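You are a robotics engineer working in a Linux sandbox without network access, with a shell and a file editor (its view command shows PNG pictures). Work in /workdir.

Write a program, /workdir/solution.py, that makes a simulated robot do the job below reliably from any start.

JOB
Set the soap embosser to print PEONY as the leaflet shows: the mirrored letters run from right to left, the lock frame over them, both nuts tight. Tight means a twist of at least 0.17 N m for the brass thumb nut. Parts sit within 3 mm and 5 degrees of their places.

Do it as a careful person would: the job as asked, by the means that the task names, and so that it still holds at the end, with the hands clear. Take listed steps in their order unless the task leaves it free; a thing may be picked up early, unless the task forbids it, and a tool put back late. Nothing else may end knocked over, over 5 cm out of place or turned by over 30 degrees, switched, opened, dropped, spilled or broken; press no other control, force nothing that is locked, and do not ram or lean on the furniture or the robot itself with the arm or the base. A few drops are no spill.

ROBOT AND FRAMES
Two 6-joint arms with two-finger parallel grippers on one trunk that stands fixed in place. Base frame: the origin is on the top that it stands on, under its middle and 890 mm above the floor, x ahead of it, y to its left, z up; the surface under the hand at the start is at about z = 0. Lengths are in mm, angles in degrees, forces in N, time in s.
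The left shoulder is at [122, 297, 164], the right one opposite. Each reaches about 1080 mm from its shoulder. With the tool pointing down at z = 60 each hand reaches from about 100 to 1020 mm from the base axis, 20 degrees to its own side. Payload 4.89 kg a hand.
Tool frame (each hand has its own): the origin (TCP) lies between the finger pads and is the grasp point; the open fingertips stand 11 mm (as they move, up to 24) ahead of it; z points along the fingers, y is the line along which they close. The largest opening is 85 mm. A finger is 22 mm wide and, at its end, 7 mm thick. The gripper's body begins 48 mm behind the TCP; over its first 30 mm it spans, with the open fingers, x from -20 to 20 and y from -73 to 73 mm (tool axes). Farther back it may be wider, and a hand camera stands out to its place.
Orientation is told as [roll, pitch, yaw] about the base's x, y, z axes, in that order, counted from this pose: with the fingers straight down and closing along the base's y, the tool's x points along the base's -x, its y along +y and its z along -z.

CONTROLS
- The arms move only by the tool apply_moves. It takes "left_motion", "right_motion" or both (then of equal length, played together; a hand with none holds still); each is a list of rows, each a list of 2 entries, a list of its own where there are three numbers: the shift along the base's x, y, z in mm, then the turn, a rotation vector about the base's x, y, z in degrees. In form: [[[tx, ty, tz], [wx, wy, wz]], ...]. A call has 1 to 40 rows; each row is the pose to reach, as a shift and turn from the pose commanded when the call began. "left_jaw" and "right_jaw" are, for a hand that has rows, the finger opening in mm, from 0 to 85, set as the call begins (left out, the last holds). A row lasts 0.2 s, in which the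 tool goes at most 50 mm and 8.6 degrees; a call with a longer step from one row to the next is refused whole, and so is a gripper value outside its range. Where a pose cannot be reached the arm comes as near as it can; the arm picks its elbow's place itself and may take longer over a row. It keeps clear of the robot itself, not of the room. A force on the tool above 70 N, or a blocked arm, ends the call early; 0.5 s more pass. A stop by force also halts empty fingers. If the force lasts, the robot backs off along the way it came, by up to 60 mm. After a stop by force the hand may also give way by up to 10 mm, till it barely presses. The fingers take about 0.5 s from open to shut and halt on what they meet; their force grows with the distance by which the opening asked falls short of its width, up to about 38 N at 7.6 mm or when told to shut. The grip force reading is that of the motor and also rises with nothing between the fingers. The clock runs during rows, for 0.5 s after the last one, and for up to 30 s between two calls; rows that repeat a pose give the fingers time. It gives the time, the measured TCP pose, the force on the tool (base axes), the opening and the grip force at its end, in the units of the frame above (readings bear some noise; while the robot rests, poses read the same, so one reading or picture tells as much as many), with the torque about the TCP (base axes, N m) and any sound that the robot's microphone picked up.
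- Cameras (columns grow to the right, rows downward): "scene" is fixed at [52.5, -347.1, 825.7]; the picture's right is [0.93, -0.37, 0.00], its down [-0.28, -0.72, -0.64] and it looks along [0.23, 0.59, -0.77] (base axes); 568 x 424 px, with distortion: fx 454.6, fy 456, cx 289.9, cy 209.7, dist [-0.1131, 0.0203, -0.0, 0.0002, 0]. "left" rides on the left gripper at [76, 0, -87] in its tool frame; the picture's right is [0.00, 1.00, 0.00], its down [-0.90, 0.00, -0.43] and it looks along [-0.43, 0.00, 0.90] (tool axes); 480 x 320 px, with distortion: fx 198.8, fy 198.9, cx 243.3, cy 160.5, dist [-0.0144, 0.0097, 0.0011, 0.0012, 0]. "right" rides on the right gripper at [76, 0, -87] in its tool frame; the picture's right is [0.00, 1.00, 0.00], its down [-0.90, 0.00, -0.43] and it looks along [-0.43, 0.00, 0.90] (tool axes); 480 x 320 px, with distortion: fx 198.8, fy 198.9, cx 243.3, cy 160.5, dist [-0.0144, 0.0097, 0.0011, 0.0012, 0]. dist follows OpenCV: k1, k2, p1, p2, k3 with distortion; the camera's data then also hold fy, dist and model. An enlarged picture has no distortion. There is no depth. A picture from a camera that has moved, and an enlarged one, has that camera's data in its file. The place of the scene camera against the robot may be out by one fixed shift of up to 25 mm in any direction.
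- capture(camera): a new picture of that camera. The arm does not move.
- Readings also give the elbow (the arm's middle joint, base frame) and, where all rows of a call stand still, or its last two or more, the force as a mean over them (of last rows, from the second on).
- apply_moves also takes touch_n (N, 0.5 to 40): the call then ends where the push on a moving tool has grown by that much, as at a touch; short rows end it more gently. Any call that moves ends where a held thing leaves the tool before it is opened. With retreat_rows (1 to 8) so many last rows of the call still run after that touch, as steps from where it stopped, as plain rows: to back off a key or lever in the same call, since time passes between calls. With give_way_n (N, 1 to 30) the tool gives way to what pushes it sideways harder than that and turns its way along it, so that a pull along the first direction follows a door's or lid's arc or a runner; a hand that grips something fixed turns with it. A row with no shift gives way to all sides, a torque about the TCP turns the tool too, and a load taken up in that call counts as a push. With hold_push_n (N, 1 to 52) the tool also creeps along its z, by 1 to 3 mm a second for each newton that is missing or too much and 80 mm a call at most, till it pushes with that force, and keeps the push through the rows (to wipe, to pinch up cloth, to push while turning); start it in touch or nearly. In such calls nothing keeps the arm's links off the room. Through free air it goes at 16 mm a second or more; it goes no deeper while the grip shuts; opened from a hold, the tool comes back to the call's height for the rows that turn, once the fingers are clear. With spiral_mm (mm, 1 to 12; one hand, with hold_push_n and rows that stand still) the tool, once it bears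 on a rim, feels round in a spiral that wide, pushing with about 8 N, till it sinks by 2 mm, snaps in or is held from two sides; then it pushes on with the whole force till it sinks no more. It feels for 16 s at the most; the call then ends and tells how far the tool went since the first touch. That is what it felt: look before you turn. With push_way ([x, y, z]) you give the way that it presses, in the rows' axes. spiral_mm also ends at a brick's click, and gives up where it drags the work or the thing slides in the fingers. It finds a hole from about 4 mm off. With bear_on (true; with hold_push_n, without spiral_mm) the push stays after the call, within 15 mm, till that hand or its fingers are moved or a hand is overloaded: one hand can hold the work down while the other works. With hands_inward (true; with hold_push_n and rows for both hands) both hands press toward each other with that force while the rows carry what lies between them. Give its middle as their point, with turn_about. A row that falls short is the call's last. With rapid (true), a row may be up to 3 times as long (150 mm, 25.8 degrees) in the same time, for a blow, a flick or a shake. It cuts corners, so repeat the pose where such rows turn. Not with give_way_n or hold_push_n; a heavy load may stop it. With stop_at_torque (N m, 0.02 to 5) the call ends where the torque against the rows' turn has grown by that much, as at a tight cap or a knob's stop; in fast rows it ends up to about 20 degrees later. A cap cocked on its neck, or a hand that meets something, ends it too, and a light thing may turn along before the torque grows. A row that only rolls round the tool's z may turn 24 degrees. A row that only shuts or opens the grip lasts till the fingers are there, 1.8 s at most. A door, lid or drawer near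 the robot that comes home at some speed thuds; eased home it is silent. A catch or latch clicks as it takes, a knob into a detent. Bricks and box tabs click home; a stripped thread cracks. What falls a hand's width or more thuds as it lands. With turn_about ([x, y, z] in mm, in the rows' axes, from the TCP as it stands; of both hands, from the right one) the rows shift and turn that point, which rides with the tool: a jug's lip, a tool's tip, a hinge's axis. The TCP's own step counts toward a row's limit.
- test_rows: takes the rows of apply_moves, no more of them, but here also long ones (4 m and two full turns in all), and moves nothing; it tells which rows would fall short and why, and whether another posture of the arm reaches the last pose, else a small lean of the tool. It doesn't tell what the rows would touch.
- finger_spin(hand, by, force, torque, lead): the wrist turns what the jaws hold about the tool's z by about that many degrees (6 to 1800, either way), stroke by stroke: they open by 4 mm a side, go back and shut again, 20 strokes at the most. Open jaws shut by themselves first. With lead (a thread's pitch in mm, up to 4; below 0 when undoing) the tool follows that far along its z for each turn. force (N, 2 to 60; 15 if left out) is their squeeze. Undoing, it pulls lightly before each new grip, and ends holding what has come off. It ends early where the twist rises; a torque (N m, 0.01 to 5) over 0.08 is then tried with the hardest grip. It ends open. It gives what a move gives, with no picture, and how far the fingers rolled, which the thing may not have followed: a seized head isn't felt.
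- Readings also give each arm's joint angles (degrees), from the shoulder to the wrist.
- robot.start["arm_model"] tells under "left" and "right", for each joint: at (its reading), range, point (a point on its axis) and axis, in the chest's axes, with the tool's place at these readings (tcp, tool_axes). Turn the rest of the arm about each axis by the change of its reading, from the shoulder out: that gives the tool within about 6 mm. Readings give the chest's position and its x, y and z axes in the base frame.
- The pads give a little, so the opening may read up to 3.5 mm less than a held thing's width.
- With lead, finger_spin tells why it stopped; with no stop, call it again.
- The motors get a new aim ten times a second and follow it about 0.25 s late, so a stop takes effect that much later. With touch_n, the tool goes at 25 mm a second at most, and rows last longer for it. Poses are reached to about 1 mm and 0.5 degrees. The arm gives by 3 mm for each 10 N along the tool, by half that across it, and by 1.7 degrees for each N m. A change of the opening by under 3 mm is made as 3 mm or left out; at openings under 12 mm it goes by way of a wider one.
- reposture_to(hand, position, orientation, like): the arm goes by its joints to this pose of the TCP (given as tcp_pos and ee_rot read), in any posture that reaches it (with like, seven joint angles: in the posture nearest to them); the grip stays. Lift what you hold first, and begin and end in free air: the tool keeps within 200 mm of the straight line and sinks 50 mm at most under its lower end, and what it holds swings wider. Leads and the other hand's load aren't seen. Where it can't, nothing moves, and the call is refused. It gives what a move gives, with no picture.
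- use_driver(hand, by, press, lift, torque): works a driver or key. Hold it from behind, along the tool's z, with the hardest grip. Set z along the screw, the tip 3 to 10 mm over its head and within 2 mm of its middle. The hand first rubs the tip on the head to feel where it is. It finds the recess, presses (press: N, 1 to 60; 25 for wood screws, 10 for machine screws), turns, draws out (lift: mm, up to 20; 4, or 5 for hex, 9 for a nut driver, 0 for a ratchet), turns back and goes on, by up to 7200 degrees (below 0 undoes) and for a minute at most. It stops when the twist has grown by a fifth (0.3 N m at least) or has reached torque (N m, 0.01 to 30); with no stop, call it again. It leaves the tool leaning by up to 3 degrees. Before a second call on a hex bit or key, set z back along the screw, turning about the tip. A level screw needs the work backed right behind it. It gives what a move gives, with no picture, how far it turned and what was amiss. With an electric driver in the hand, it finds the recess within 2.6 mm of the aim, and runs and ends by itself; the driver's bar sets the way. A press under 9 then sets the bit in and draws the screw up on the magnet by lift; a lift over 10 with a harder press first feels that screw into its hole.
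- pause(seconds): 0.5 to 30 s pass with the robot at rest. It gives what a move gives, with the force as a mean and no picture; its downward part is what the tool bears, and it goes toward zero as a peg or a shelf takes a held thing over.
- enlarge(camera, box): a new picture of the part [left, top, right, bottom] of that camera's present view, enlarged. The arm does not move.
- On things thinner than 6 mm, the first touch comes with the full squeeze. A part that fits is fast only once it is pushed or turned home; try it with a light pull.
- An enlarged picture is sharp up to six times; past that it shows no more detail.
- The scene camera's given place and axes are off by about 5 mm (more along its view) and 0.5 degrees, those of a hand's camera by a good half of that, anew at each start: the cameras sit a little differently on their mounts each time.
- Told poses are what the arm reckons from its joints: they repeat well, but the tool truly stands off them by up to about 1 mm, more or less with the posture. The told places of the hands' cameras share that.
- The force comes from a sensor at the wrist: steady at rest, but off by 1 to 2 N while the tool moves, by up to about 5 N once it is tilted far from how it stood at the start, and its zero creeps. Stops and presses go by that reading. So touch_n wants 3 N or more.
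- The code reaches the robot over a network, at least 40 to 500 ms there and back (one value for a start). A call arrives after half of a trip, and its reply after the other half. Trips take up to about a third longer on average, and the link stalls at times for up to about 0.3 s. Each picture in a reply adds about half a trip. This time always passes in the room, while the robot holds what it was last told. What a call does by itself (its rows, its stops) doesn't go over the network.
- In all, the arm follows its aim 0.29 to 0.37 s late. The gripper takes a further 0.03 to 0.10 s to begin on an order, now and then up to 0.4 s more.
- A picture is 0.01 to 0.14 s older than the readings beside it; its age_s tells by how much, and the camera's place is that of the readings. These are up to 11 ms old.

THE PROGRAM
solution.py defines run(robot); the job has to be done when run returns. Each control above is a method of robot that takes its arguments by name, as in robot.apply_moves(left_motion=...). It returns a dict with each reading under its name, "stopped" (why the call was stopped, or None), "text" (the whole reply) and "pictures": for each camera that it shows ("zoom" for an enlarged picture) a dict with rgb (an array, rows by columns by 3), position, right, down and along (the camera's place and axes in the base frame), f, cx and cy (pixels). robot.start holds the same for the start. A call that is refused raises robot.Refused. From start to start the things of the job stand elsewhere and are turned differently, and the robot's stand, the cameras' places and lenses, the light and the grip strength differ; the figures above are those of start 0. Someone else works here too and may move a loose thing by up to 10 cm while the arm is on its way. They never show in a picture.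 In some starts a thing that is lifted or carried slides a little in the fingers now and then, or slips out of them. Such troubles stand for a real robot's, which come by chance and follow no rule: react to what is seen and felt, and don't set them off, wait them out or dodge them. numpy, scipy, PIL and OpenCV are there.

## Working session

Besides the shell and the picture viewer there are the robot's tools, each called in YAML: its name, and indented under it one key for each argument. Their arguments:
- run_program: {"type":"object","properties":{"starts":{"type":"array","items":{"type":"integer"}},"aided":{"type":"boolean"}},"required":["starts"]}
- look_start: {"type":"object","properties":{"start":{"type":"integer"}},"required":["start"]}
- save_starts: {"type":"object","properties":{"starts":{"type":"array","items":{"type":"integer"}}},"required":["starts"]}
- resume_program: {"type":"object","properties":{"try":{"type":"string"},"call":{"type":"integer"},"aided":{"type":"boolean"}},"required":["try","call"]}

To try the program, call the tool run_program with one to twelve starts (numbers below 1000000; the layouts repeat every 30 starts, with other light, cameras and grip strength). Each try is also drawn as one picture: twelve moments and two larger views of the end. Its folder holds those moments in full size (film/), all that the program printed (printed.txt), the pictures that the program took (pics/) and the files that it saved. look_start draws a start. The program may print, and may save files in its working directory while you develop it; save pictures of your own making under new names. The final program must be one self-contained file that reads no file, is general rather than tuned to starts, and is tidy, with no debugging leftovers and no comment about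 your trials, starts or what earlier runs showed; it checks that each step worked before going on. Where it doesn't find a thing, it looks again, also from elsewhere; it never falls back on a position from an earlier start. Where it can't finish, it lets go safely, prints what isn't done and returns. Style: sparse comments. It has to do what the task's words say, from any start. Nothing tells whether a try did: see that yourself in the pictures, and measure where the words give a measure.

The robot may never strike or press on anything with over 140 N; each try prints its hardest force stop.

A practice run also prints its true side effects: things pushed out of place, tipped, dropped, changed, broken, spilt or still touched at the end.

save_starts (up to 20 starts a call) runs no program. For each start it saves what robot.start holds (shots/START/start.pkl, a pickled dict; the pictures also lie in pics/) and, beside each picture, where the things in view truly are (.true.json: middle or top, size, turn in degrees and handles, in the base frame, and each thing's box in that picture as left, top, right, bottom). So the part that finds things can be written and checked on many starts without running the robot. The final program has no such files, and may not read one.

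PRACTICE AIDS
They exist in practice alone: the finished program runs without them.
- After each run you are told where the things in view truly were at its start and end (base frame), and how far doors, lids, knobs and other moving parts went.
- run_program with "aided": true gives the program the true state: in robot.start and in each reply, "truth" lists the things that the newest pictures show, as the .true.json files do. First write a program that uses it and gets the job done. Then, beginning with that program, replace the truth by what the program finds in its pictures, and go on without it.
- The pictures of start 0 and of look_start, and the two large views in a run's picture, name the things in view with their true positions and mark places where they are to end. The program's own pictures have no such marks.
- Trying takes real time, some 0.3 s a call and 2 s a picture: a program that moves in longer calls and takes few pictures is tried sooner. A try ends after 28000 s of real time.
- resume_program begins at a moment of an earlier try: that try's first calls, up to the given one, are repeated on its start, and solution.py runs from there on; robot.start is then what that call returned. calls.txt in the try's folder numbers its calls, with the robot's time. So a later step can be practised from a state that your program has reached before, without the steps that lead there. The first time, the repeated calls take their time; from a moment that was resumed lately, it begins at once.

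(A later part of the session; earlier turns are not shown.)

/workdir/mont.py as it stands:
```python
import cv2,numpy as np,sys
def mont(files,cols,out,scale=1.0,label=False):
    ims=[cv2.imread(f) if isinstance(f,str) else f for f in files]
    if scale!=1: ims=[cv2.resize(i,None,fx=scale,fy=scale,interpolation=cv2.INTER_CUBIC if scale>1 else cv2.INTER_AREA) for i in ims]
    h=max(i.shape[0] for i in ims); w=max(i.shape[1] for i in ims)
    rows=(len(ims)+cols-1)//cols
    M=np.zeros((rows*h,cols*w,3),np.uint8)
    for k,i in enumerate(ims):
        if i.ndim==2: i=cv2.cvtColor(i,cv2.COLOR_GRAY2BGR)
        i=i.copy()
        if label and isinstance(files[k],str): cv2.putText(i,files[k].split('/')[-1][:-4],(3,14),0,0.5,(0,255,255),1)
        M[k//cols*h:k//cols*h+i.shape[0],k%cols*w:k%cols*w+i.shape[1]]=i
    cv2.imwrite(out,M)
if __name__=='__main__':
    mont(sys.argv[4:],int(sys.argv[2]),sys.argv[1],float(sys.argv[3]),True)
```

run_program:
  starts: [150,153,155,157,158,160,164,170,173,178]

```text
start 150: the program ran to its end; ended at 905 s after 292 calls; force stops 0; side effects: none; picture: runs/047_start150/film.png
truly, at the start (base frame, mm): embosser base middle [273.0, 97.0, 18.0], turned -159.0 degrees; letter p block middle [344.0, 331.0, 21.0], turned -86.0 degrees; letter e block middle [289.0, 413.0, 21.0], turned 25.0 degrees; letter o block middle [274.0, 337.0, 21.0], turned -45.0 degrees; letter n block middle [337.0, 465.0, 21.0], turned 176.0 degrees; letter y block middle [339.0, 378.0, 21.0], turned -82.0 degrees; lock frame middle [352.0, -109.0, 19.0], turned -78.0 degrees; brass thumb nut middle [256.0, -88.0, 16.0], turned -78.0 degrees; brass thumb nut middle [299.0, -94.0, 16.0], turned -155.0 degrees; soap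 loaf middle [579.0, -61.0, 49.0], turned 14.0 degrees; lock frame board middle [313.0, -117.0, 8.0], turned -78.0 degrees; soap embosser leaflet middle [588.0, 263.0, 133.0], turned -77.0 degrees; soap loaf middle [608.0, -154.0, 49.0], turned 14.0 degrees; letter t block middle [334.0, 426.0, 21.0], turned -88.0 degrees; sponge middle [550.0, 830.0, 16.0]; letter m block middle [249.0, 465.0, 21.0], turned -81.0 degrees
truly, at the end (base frame, mm): embosser base middle [273.0, 95.0, 18.0], turned -158.0 degrees; letter p block middle [242.0, 82.0, 27.0], turned -158.0 degrees; letter e block middle [258.0, 88.0, 27.0], turned -158.0 degrees; letter o block middle [273.0, 95.0, 27.0], turned -158.0 degrees; letter n block middle [289.0, 101.0, 27.0], turned -158.0 degrees; letter y block middle [305.0, 108.0, 27.0], turned -158.0 degrees; lock frame middle [273.0, 94.0, 25.0], turned -158.0 degrees; brass thumb nut middle [345.0, 124.0, 37.0], turned 119.0 degrees; brass thumb nut middle [201.0, 66.0, 36.0], turned 116.0 degrees
The embosser is set to PEONY and both nuts are tight.

start 153: the program ran to its end; ended at 1087 s after 406 calls; force stops 0; side effects: none; picture: runs/047_start153/film.png
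truly, at the start (base frame, mm): embosser base middle [268.0, -15.0, 18.0], turned -33.0 degrees; letter p block middle [364.0, 125.0, 21.0], turned -64.0 degrees; letter e block middle [302.0, 272.0, 21.0], turned 156.0 degrees; letter o block middle [265.0, 123.0, 21.0], turned -92.0 degrees; letter n block middle [345.0, 267.0, 21.0], turned -87.0 degrees; letter y block middle [305.0, 125.0, 21.0], turned 176.0 degrees; lock frame middle [351.0, -356.0, 19.0], turned -91.0 degrees; brass thumb nut middle [295.0, -294.0, 16.0], turned -149.0 degrees; brass thumb nut middle [294.0, -365.0, 16.0], turned -140.0 degrees; soap embosser leaflet middle [585.0, 68.0, 133.0], turned -87.0 degrees; soap loaf middle [579.0, -261.0, 49.0], turned 14.0 degrees; soap loaf middle [608.0, -354.0, 49.0], turned 14.0 degrees; letter t block middle [345.0, 219.0, 21.0], turned -94.0 degrees; letter board middle [305.0, 195.0, 4.0], turned -90.0 degrees; letter l block middle [265.0, 171.0, 21.0], turned -88.0 degrees; letter m block middle [265.0, 267.0, 21.0], turned -87.0 degrees
truly, at the end (base frame, mm): embosser base middle [267.0, -14.0, 18.0], turned -34.0 degrees; letter p block middle [295.0, -32.0, 27.0], turned -33.0 degrees; letter e block middle [281.0, -23.0, 27.0], turned -33.0 degrees; letter o block middle [268.0, -14.0, 27.0], turned -33.0 degrees; letter n block middle [253.0, -4.0, 27.0], turned -33.0 degrees; letter y block middle [239.0, 5.0, 27.0], turned -34.0 degrees; lock frame middle [268.0, -14.0, 25.0], turned -33.0 degrees; brass thumb nut middle [332.0, -57.0, 36.0], turned 79.0 degrees; brass thumb nut middle [202.0, 29.0, 37.0], turned 2.0 degrees
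While setting the letter E: it does not sit in its place
While setting the letter Y: it slipped out of the fingers
While starting the nut at the Y end: it slipped out of the fingers
The embosser is set to PEONY and both nuts are tight.

start 155: the program ran to its end; ended at 812 s after 266 calls; force stops 0; side effects: none; picture: runs/047_start155/film.png
truly, at the start (base frame, mm): embosser base middle [311.0, 97.0, 18.0], turned -95.0 degrees; letter p block middle [351.0, 268.0, 21.0], turned -90.0 degrees; letter e block middle [268.0, 362.0, 21.0], turned -92.0 degrees; letter o block middle [271.0, 266.0, 21.0], turned -90.0 degrees; letter n block middle [328.0, 411.0, 21.0], turned -142.0 degrees; letter y block middle [360.0, 312.0, 21.0], turned -10.0 degrees; lock frame middle [355.0, -199.0, 19.0], turned -95.0 degrees; brass thumb nut middle [262.0, -231.0, 16.0], turned -95.0 degrees; soap loaf middle [579.0, -111.0, 49.0], turned 14.0 degrees; soap loaf middle [608.0, -204.0, 49.0], turned 14.0 degrees; lock frame board middle [315.0, -196.0, 8.0], turned -95.0 degrees; soap embosser leaflet middle [576.0, 226.0, 133.0], turned -95.0 degrees; scrap tub middle [650.0, -440.0, 40.0], turned -87.0 degrees; sponge middle [550.0, 780.0, 16.0]; letter t block middle [348.0, 364.0, 21.0], turned -92.0 degrees
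truly, at the end (base frame, mm): embosser base middle [308.0, 97.0, 18.0], turned -96.0 degrees; letter p block middle [305.0, 63.0, 27.0], turned -96.0 degrees; letter e block middle [307.0, 80.0, 27.0], turned -96.0 degrees; letter o block middle [308.0, 96.0, 27.0], turned -97.0 degrees; letter n block middle [310.0, 113.0, 27.0], turned 84.0 degrees; letter y block middle [312.0, 130.0, 27.0], turned -96.0 degrees; lock frame middle [309.0, 96.0, 25.0], turned -96.0 degrees; brass thumb nut middle [300.0, 19.0, 36.0], turned 89.0 degrees; brass thumb nut middle [317.0, 174.0, 37.0], turned 147.0 degrees
truly, parts that move: soap box flap turns from 0 (shut) to 135 (open) degrees: 135 at the start, 135 to 135 on the way, 135 at the end
The embosser is set to PEONY and both nuts are tight.

start 157: the program ran to its end; ended at 976 s after 327 calls; force stops 0; side effects: none; picture: runs/047_start157/film.png
truly, at the start (base frame, mm): embosser base middle [269.0, -48.0, 18.0], turned -154.0 degrees; letter p block middle [333.0, 169.0, 21.0], turned 19.0 degrees; letter e block middle [278.0, 201.0, 21.0], turned -88.0 degrees; letter o block middle [263.0, 134.0, 21.0], turned 99.0 degrees; letter n block middle [361.0, 273.0, 21.0], turned -132.0 degrees; letter y block middle [316.0, 275.0, 21.0], turned 140.0 degrees; lock frame middle [314.0, -344.0, 19.0], turned -87.0 degrees; brass thumb nut middle [245.0, -325.0, 16.0], turned 5.0 degrees; brass thumb nut middle [261.0, -394.0, 16.0], turned -20.0 degrees; soap loaf middle [579.0, -261.0, 49.0], turned 14.0 degrees; soap loaf middle [608.0, -354.0, 49.0], turned 14.0 degrees; soap embosser leaflet middle [585.0, 42.0, 133.0], turned -95.0 degrees; letter t block middle [345.0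, 219.0, 21.0], turned -94.0 degrees; lock frame board middle [274.0, -346.0, 8.0], turned -87.0 degrees; letter board middle [305.0, 195.0, 4.0], turned -90.0 degrees; scrap tub middle [650.0, -590.0, 40.0], turned -87.0 degrees
truly, at the end (base frame, mm): embosser base middle [268.0, -45.0, 18.0], turned -154.0 degrees; letter p block middle [238.0, -60.0, 27.0], turned -154.0 degrees; letter e block middle [253.0, -52.0, 27.0], turned -154.0 degrees; letter o block middle [268.0, -45.0, 27.0], turned 26.0 degrees; letter n block middle [283.0, -37.0, 27.0], turned 26.0 degrees; letter y block middle [298.0, -30.0, 27.0], turned -154.0 degrees; lock frame middle [267.0, -46.0, 25.0], turned 26.0 degrees; brass thumb nut middle [338.0, -10.0, 37.0], turned -52.0 degrees; brass thumb nut middle [198.0, -79.0, 36.0], turned 154.0 degrees
While starting the nut at the P end: it is not where it was
The embosser is set to PEONY and both nuts are tight.

start 158: the program ran to its end; ended at 753 s after 266 calls; force stops 0; side effects: none; picture: runs/047_start158/film.png
truly, at the start (base frame, mm): embosser base middle [295.0, 55.0, 18.0], turned 110.0 degrees; letter p block middle [349.0, 216.0, 21.0], turned -98.0 degrees; letter e block middle [314.0, 256.0, 21.0], turned -15.0 degrees; letter o block middle [250.0, 228.0, 21.0], turned 119.0 degrees; letter n block middle [297.0, 313.0, 21.0], turned 102.0 degrees; letter y block middle [354.0, 264.0, 21.0], turned -94.0 degrees; lock frame middle [357.0, -230.0, 19.0], turned -91.0 degrees; brass thumb nut middle [287.0, -177.0, 16.0], turned -122.0 degrees; brass thumb nut middle [275.0, -295.0, 16.0], turned -34.0 degrees; soap embosser leaflet middle [565.0, 150.0, 133.0], turned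 -90.0 degrees; soap loaf middle [579.0, -161.0, 49.0], turned 14.0 degrees; soap loaf middle [608.0, -254.0, 49.0], turned 14.0 degrees; letter t block middle [358.0, 311.0, 21.0], turned -100.0 degrees; lock frame board middle [317.0, -230.0, 8.0], turned -91.0 degrees; letter board middle [316.0, 291.0, 4.0], turned -96.0 degrees; scrap tub middle [650.0, -490.0, 40.0], turned -87.0 degrees
truly, at the end (base frame, mm): embosser base middle [292.0, 54.0, 18.0], turned 110.0 degrees; letter p block middle [304.0, 23.0, 27.0], turned -70.0 degrees; letter e block middle [298.0, 38.0, 27.0], turned -70.0 degrees; letter o block middle [292.0, 54.0, 27.0], turned 110.0 degrees; letter n block middle [287.0, 70.0, 27.0], turned 110.0 degrees; letter y block middle [281.0, 86.0, 27.0], turned -71.0 degrees; lock frame middle [293.0, 54.0, 25.0], turned 110.0 degrees; brass thumb nut middle [318.0, -19.0, 36.0], turned 33.0 degrees; brass thumb nut middle [266.0, 127.0, 37.0], turned -99.0 degrees
The embosser is set to PEONY and both nuts are tight.

start 160: the program ran to its end; ended at 756 s after 268 calls; force stops 0; side effects: none; picture: runs/047_start160/film.png
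truly, at the start (base frame, mm): embosser base middle [263.0, 21.0, 18.0], turned -127.0 degrees; letter p block middle [308.0, 228.0, 21.0], turned 25.0 degrees; letter e block middle [297.0, 267.0, 21.0], turned -97.0 degrees; letter o block middle [250.0, 219.0, 21.0], turned -93.0 degrees; letter n block middle [300.0, 341.0, 21.0], turned -4.0 degrees; letter y block middle [346.0, 273.0, 21.0], turned -56.0 degrees; lock frame middle [346.0, -267.0, 19.0], turned -90.0 degrees; brass thumb nut middle [256.0, -226.0, 16.0], turned -90.0 degrees; brass thumb nut middle [256.0, -287.0, 16.0], turned 119.0 degrees; soap embosser leaflet middle [567.0, 168.0, 133.0], turned -84.0 degrees; soap loaf middle [579.0, -161.0, 49.0], turned 14.0 degrees; soap loaf middle [608.0, -254.0, 49.0], turned 14.0 degrees; letter t block middle [332.0, 314.0, 21.0], turned -95.0 degrees; lock frame board middle [306.0, -267.0, 8.0], turned -90.0 degrees; scrap tub middle [650.0, -490.0, 40.0], turned -87.0 degrees
truly, at the end (base frame, mm): embosser base middle [261.0, 23.0, 18.0], turned -127.0 degrees; letter p block middle [241.0, -4.0, 27.0], turned -127.0 degrees; letter e block middle [250.0, 10.0, 27.0], turned -127.0 degrees; letter o block middle [260.0, 23.0, 27.0], turned -127.0 degrees; letter n block middle [271.0, 37.0, 27.0], turned 53.0 degrees; letter y block middle [281.0, 51.0, 27.0], turned -127.0 degrees; lock frame middle [261.0, 23.0, 25.0], turned -127.0 degrees; brass thumb nut middle [214.0, -39.0, 36.0], turned 121.0 degrees; brass thumb nut middle [308.0, 86.0, 37.0], turned -7.0 degrees
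truly, parts that move: soap box flap turns from 0 (shut) to 135 (open) degrees: 135 at the start, 135 to 135 on the way, 135 at the end
The embosser is set to PEONY and both nuts are tight.

start 164: the program ran to its end; ended at 782 s after 279 calls; force stops 0; side effects: none; picture: runs/047_start164/film.png
truly, at the start (base frame, mm): embosser base middle [298.0, -130.0, 18.0], turned -174.0 degrees; letter p block middle [358.0, 134.0, 21.0], turned -88.0 degrees; letter e block middle [272.0, 224.0, 21.0], turned -90.0 degrees; letter o block middle [278.0, 129.0, 21.0], turned -88.0 degrees; letter n block middle [336.0, 271.0, 21.0], turned 162.0 degrees; letter y block middle [311.0, 162.0, 21.0], turned -179.0 degrees; lock frame middle [331.0, -338.0, 19.0], turned -83.0 degrees; brass thumb nut middle [277.0, -300.0, 16.0], turned -175.0 degrees; brass thumb nut middle [260.0, -356.0, 16.0], turned -73.0 degrees; soap embosser leaflet middle [548.0, 38.0, 133.0], turned -86.0 degrees; soap loaf middle [608.0, -354.0, 49.0], turned 14.0 degrees; soap loaf middle [579.0, -261.0, 49.0], turned 14.0 degrees; letter t block middle [352.0, 229.0, 21.0], turned -90.0 degrees; scrap tub middle [650.0, -590.0, 40.0], turned -87.0 degrees; soap box flap middle [555.0, -748.0, 117.0], turned to 135.0 degrees (shut 0.0, open 135.0); letter board middle [314.0, 203.0, 4.0], turned -86.0 degrees
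truly, at the end (base frame, mm): embosser base middle [297.0, -131.0, 18.0], turned -173.0 degrees; letter p block middle [263.0, -135.0, 27.0], turned -173.0 degrees; letter e block middle [280.0, -133.0, 27.0], turned -173.0 degrees; letter o block middle [297.0, -131.0, 27.0], turned -174.0 degrees; letter n block middle [314.0, -129.0, 27.0], turned -173.0 degrees; letter y block middle [330.0, -127.0, 27.0], turned -174.0 degrees; lock frame middle [297.0, -132.0, 25.0], turned 7.0 degrees; brass thumb nut middle [374.0, -122.0, 37.0], turned 64.0 degrees; brass thumb nut middle [219.0, -140.0, 36.0], turned 125.0 degrees
truly, parts that move: soap box flap turns from 0 (shut) to 135 (open) degrees: 135 at the start, 135 to 135 on the way, 135 at the end
The embosser is set to PEONY and both nuts are tight.

start 170: the program ran to its end; ended at 774 s after 261 calls; force stops 0; side effects: none; picture: runs/047_start170/film.png
truly, at the start (base frame, mm): embosser base middle [300.0, 18.0, 18.0], turned 161.0 degrees; letter p block middle [336.0, 217.0, 21.0], turned -101.0 degrees; letter e block middle [298.0, 251.0, 21.0], turned 175.0 degrees; letter o block middle [257.0, 230.0, 21.0], turned -101.0 degrees; letter n block middle [362.0, 265.0, 21.0], turned -93.0 degrees; letter y block middle [277.0, 322.0, 21.0], turned -45.0 degrees; lock frame middle [346.0, -256.0, 19.0], turned -90.0 degrees; brass thumb nut middle [256.0, -216.0, 16.0], turned -90.0 degrees; brass thumb nut middle [256.0, -296.0, 16.0], turned -90.0 degrees; soap embosser leaflet middle [562.0, 183.0, 133.0], turned -93.0 degrees; soap loaf middle [608.0, -254.0, 49.0], turned 14.0 degrees; soap loaf middle [579.0, -161.0, 49.0], turned 14.0 degrees;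 lock frame board middle [306.0, -256.0, 8.0], turned -90.0 degrees; letter t block middle [352.0, 312.0, 21.0], turned -103.0 degrees; scrap tub middle [650.0, -490.0, 40.0], turned -87.0 degrees; letter board middle [308.0, 295.0, 4.0], turned -99.0 degrees
truly, at the end (base frame, mm): embosser base middle [300.0, 19.0, 18.0], turned 160.0 degrees; letter p block middle [332.0, 8.0, 27.0], turned -20.0 degrees; letter e block middle [316.0, 14.0, 27.0], turned -20.0 degrees; letter o block middle [300.0, 19.0, 27.0], turned -20.0 degrees; letter n block middle [284.0, 25.0, 27.0], turned 160.0 degrees; letter y block middle [268.0, 31.0, 27.0], turned -20.0 degrees; lock frame middle [300.0, 20.0, 25.0], turned 160.0 degrees; brass thumb nut middle [373.0, -8.0, 36.0], turned 88.0 degrees; brass thumb nut middle [227.0, 46.0, 37.0], turned 121.0 degrees
truly, parts that move: soap box flap turns from 0 (shut) to 135 (open) degrees: 135 at the start, 135 to 135 on the way, 135 at the end
The embosser is set to PEONY and both nuts are tight.

start 173: the program ran to its end; ended at 972 s after 294 calls; force stops 0; side effects: none; picture: runs/047_start173/film.png
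truly, at the start (base frame, mm): embosser base middle [261.0, 15.0, 18.0], turned 4.0 degrees; letter p block middle [345.0, 223.0, 21.0], turned -92.0 degrees; letter e block middle [278.0, 325.0, 21.0], turned 16.0 degrees; letter o block middle [248.0, 236.0, 21.0], turned 61.0 degrees; letter n block middle [345.0, 367.0, 21.0], turned -87.0 degrees; letter y block middle [311.0, 259.0, 21.0], turned -115.0 degrees; lock frame middle [357.0, -227.0, 19.0], turned -85.0 degrees; brass thumb nut middle [256.0, -218.0, 16.0], turned 51.0 degrees; brass thumb nut middle [305.0, -269.0, 16.0], turned 172.0 degrees; soap loaf middle [579.0, -161.0, 49.0], turned 14.0 degrees; soap loaf middle [608.0, -254.0, 49.0], turned 14.0 degrees; soap embosser leaflet middle [528.0, 140.0, 133.0], turned -87.0 degrees; letter t block middle [345.0, 319.0, 21.0], turned -94.0 degrees; letter board middle [305.0, 295.0, 4.0], turned -90.0 degrees; letter m block middle [265.0, 367.0, 21.0], turned -87.0 degrees; letter l block middle [265.0, 271.0, 21.0], turned -88.0 degrees
truly, at the end (base frame, mm): embosser base middle [260.0, 13.0, 18.0], turned 4.0 degrees; letter p block middle [226.0, 11.0, 27.0], turned -175.0 degrees; letter e block middle [243.0, 12.0, 27.0], turned -176.0 degrees; letter o block middle [260.0, 13.0, 27.0], turned 4.0 degrees; letter n block middle [277.0, 15.0, 27.0], turned -176.0 degrees; letter y block middle [294.0, 16.0, 27.0], turned -176.0 degrees; lock frame middle [260.0, 13.0, 25.0], turned -176.0 degrees; brass thumb nut middle [338.0, 18.0, 37.0], turned 30.0 degrees; brass thumb nut middle [182.0, 8.0, 36.0], turned 127.0 degrees
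While setting the letter E: it is not where it was
The embosser is set to PEONY and both nuts are tight.

start 178: the program ran to its end; ended at 1024 s after 353 calls; force stops 0; side effects: none; picture: runs/047_start178/film.png
truly, at the start (base frame, mm): embosser base middle [262.0, -41.0, 18.0], turned 148.0 degrees; letter p block middle [300.0, 269.0, 21.0], turned -110.0 degrees; letter e block middle [258.0, 311.0, 21.0], turned -96.0 degrees; letter o block middle [255.0, 215.0, 21.0], turned -94.0 degrees; letter n block middle [339.0, 357.0, 21.0], turned -89.0 degrees; letter y block middle [342.0, 249.0, 21.0], turned 160.0 degrees; lock frame middle [343.0, -248.0, 19.0], turned -92.0 degrees; brass thumb nut middle [254.0, -205.0, 16.0], turned -92.0 degrees; brass thumb nut middle [254.0, -306.0, 16.0], turned -170.0 degrees; soap loaf middle [579.0, -161.0, 49.0], turned 14.0 degrees; soap loaf middle [608.0, -254.0, 49.0], turned 14.0 degrees; soap embosser leaflet middle [584.0, 127.0, 133.0], turned -90.0 degrees; lock frame board middle [303.0, -246.0, 8.0], turned -92.0 degrees; letter t block middle [338.0, 309.0, 21.0], turned -96.0 degrees; scrap tub middle [650.0, -490.0, 40.0], turned -87.0 degrees; letter board middle [297.0, 286.0, 4.0], turned -92.0 degrees
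truly, at the end (base frame, mm): embosser base middle [261.0, -43.0, 18.0], turned 148.0 degrees; letter p block middle [289.0, -61.0, 27.0], turned -33.0 degrees; letter e block middle [275.0, -52.0, 27.0], turned -33.0 degrees; letter o block middle [260.0, -43.0, 27.0], turned -32.0 degrees; letter n block middle [246.0, -34.0, 27.0], turned 148.0 degrees; letter y block middle [231.0, -25.0, 27.0], turned -33.0 degrees; lock frame middle [261.0, -43.0, 25.0], turned 148.0 degrees; brass thumb nut middle [195.0, -1.0, 37.0], turned 163.0 degrees; brass thumb nut middle [326.0, -85.0, 36.0], turned 36.0 degrees
truly, parts that move: soap box flap turns from 0 (shut) to 135 (open) degrees: 135 at the start, 135 to 135 on the way, 135 at the end
While setting the letter Y: it is not where it was
While setting the letter Y: it slipped out of the fingers
While laying the lock frame: it slipped out of the fingers
While laying the lock frame: it slipped out of the fingers
The embosser is set to PEONY and both nuts are tight.
```

```bash
cd /workdir; cmp solution.py final_v4.py && cmp solution.py runs/047_start178/solution.py && echo same
python3 - <<'E'
import numpy as np,glob
from mont import mont
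R={150:[(273,95,-158),(242,82,-158),(258,88,-158),(273,95,-158),(289,101,-158),(305,108,-158),(273,94,-158),(345,124),(201,66)],
153:[(267,-14,-34),(295,-32,-33),(281,-23,-33),(268,-14,-33),(253,-4,-33),(239,5,-34),(268,-14,-33),(332,-57),(202,29)],
155:[(308,97,-96),(305,63,-96),(307,80,-96),(308,96,-97),(310,113,84),(312,130,-96),(309,96,-96),(300,19),(317,174)],
157:[(268,-45,-154),(238,-60,-154),(253,-52,-154),(268,-45,26),(283,-37,26),(298,-30,-154),(267,-46,26),(338,-10),(198,-79)],
158:[(292,54,110),(304,23,-70),(298,38,-70),(292,54,110),(287,70,110),(281,86,-71),(293,54,110),(318,-19),(266,127)],
160:[(261,23,-127),(241,-4,-127),(250,10,-127),(260,23,-127),(271,37,53),(281,51,-127),(261,23,-127),(214,-39),(308,86)],
164:[(297,-131,-173),(263,-135,-173),(280,-133,-173),(297,-131,-174),(314,-129,-173),(330,-127,-174),(297,-132,7),(374,-122),(219,-140)],
170:[(300,19,160),(332,8,-20),(316,14,-20),(300,19,-20),(284,25,160),(268,31,-20),(300,20,160),(373,-8),(227,46)],
173:[(260,13,4),(226,11,-175),(243,12,-176),(260,13,4),(277,15,-176),(294,16,-176),(260,13,-176),(338,18),(182,8)],
178:[(261,-43,148),(289,-61,-33),(275,-52,-33),(260,-43,-32),(246,-34,148),(231,-25,-33),(261,-43,148),(195,-1),(326,-85)]}
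for s,r in R.items():
    b=np.array(r[0][:2]); a=r[0][2]
    if abs((r[1][2]-a+180)%360-180)>90: a+=180
    u=np.array([np.cos(np.radians(a)),np.sin(np.radians(a))])
    nuts=sorted(r[7:],key=lambda n:-(np.array(n)-b)@u)
    e=[np.linalg.norm(np.array(p[:2])-b-x*u) for p,x in zip(r[1:7]+nuts,(34,17,0,-17,-34,0,78.1,-78.1))]
    t=[abs((p[2]-a+per/2)%per-per/2) for p,per in zip(r[1:7],(360,360,180,180,360,180))]
    print(s,'worst mm %.1f'%max(e),'worst deg',max(t))
mont([sorted(glob.glob(f'runs/047_start{s}/pics/*_zoom.png'))[-1] for s in R],4,'pics/m.png',0.7)
E
```

```text
same
150 worst mm 1.0 worst deg 0.0
153 worst mm 1.0 worst deg 1.0
155 worst mm 1.4 worst deg 1.0
157 worst mm 1.4 worst deg 0.0
158 worst mm 1.0 worst deg 1.0
160 worst mm 1.0 worst deg 0.0
164 worst mm 1.0 worst deg 1.0
170 worst mm 1.0 worst deg 0.0
173 worst mm 0.8 worst deg 1.0
178 worst mm 1.4 worst deg 1.0
```

View /workdir/pics/m.png

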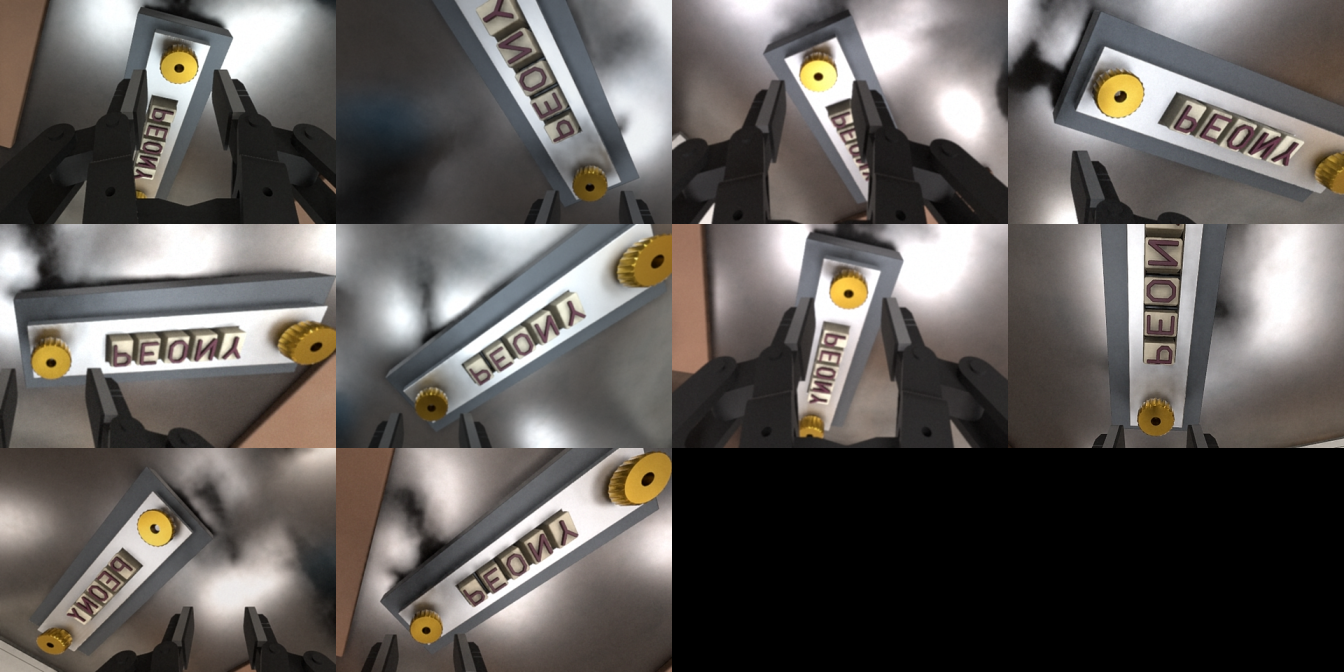

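View /workdir/runs/047_start178/film.png

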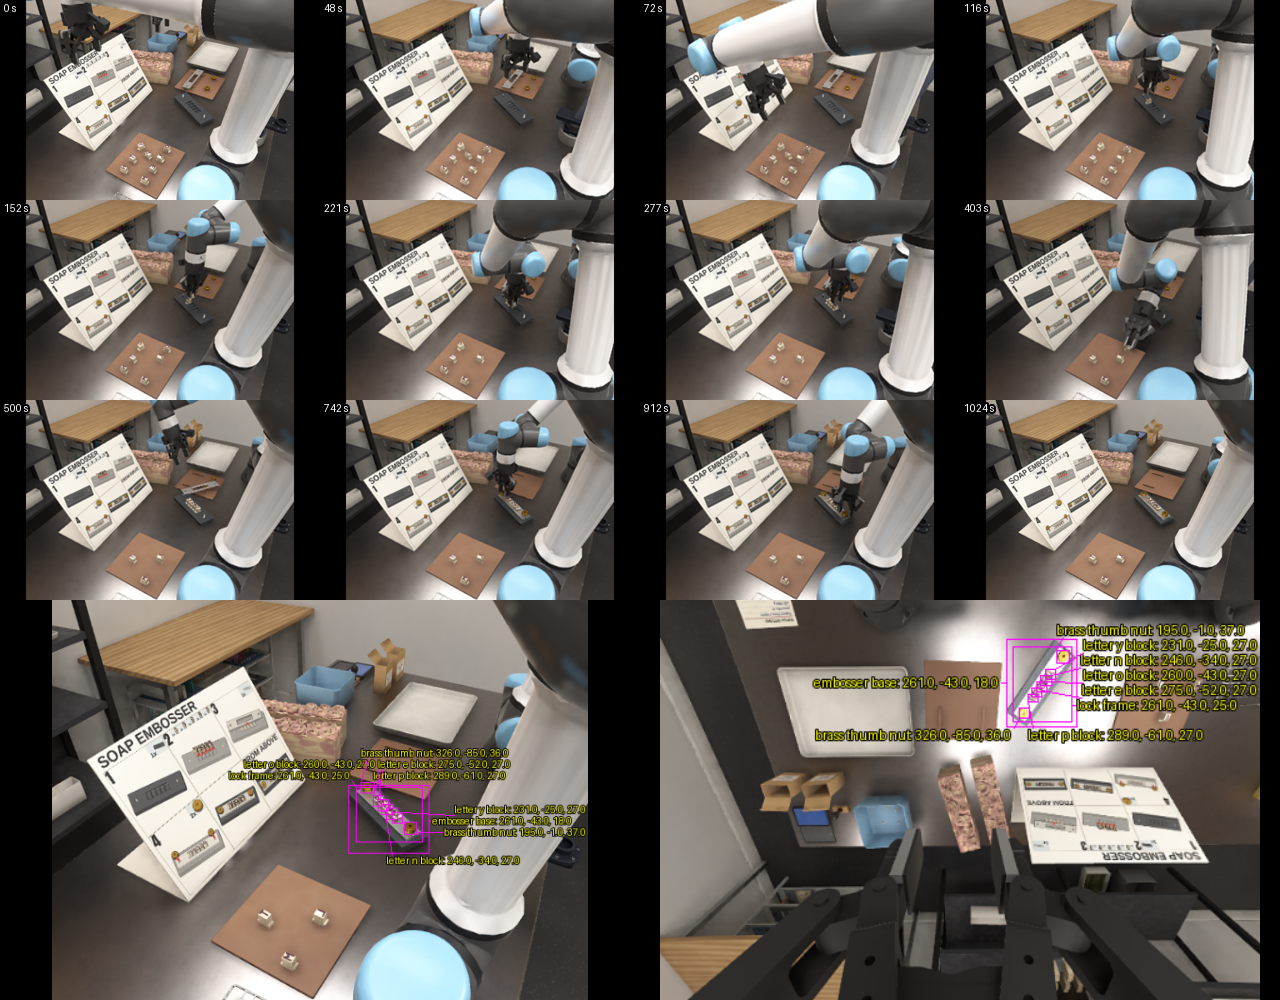

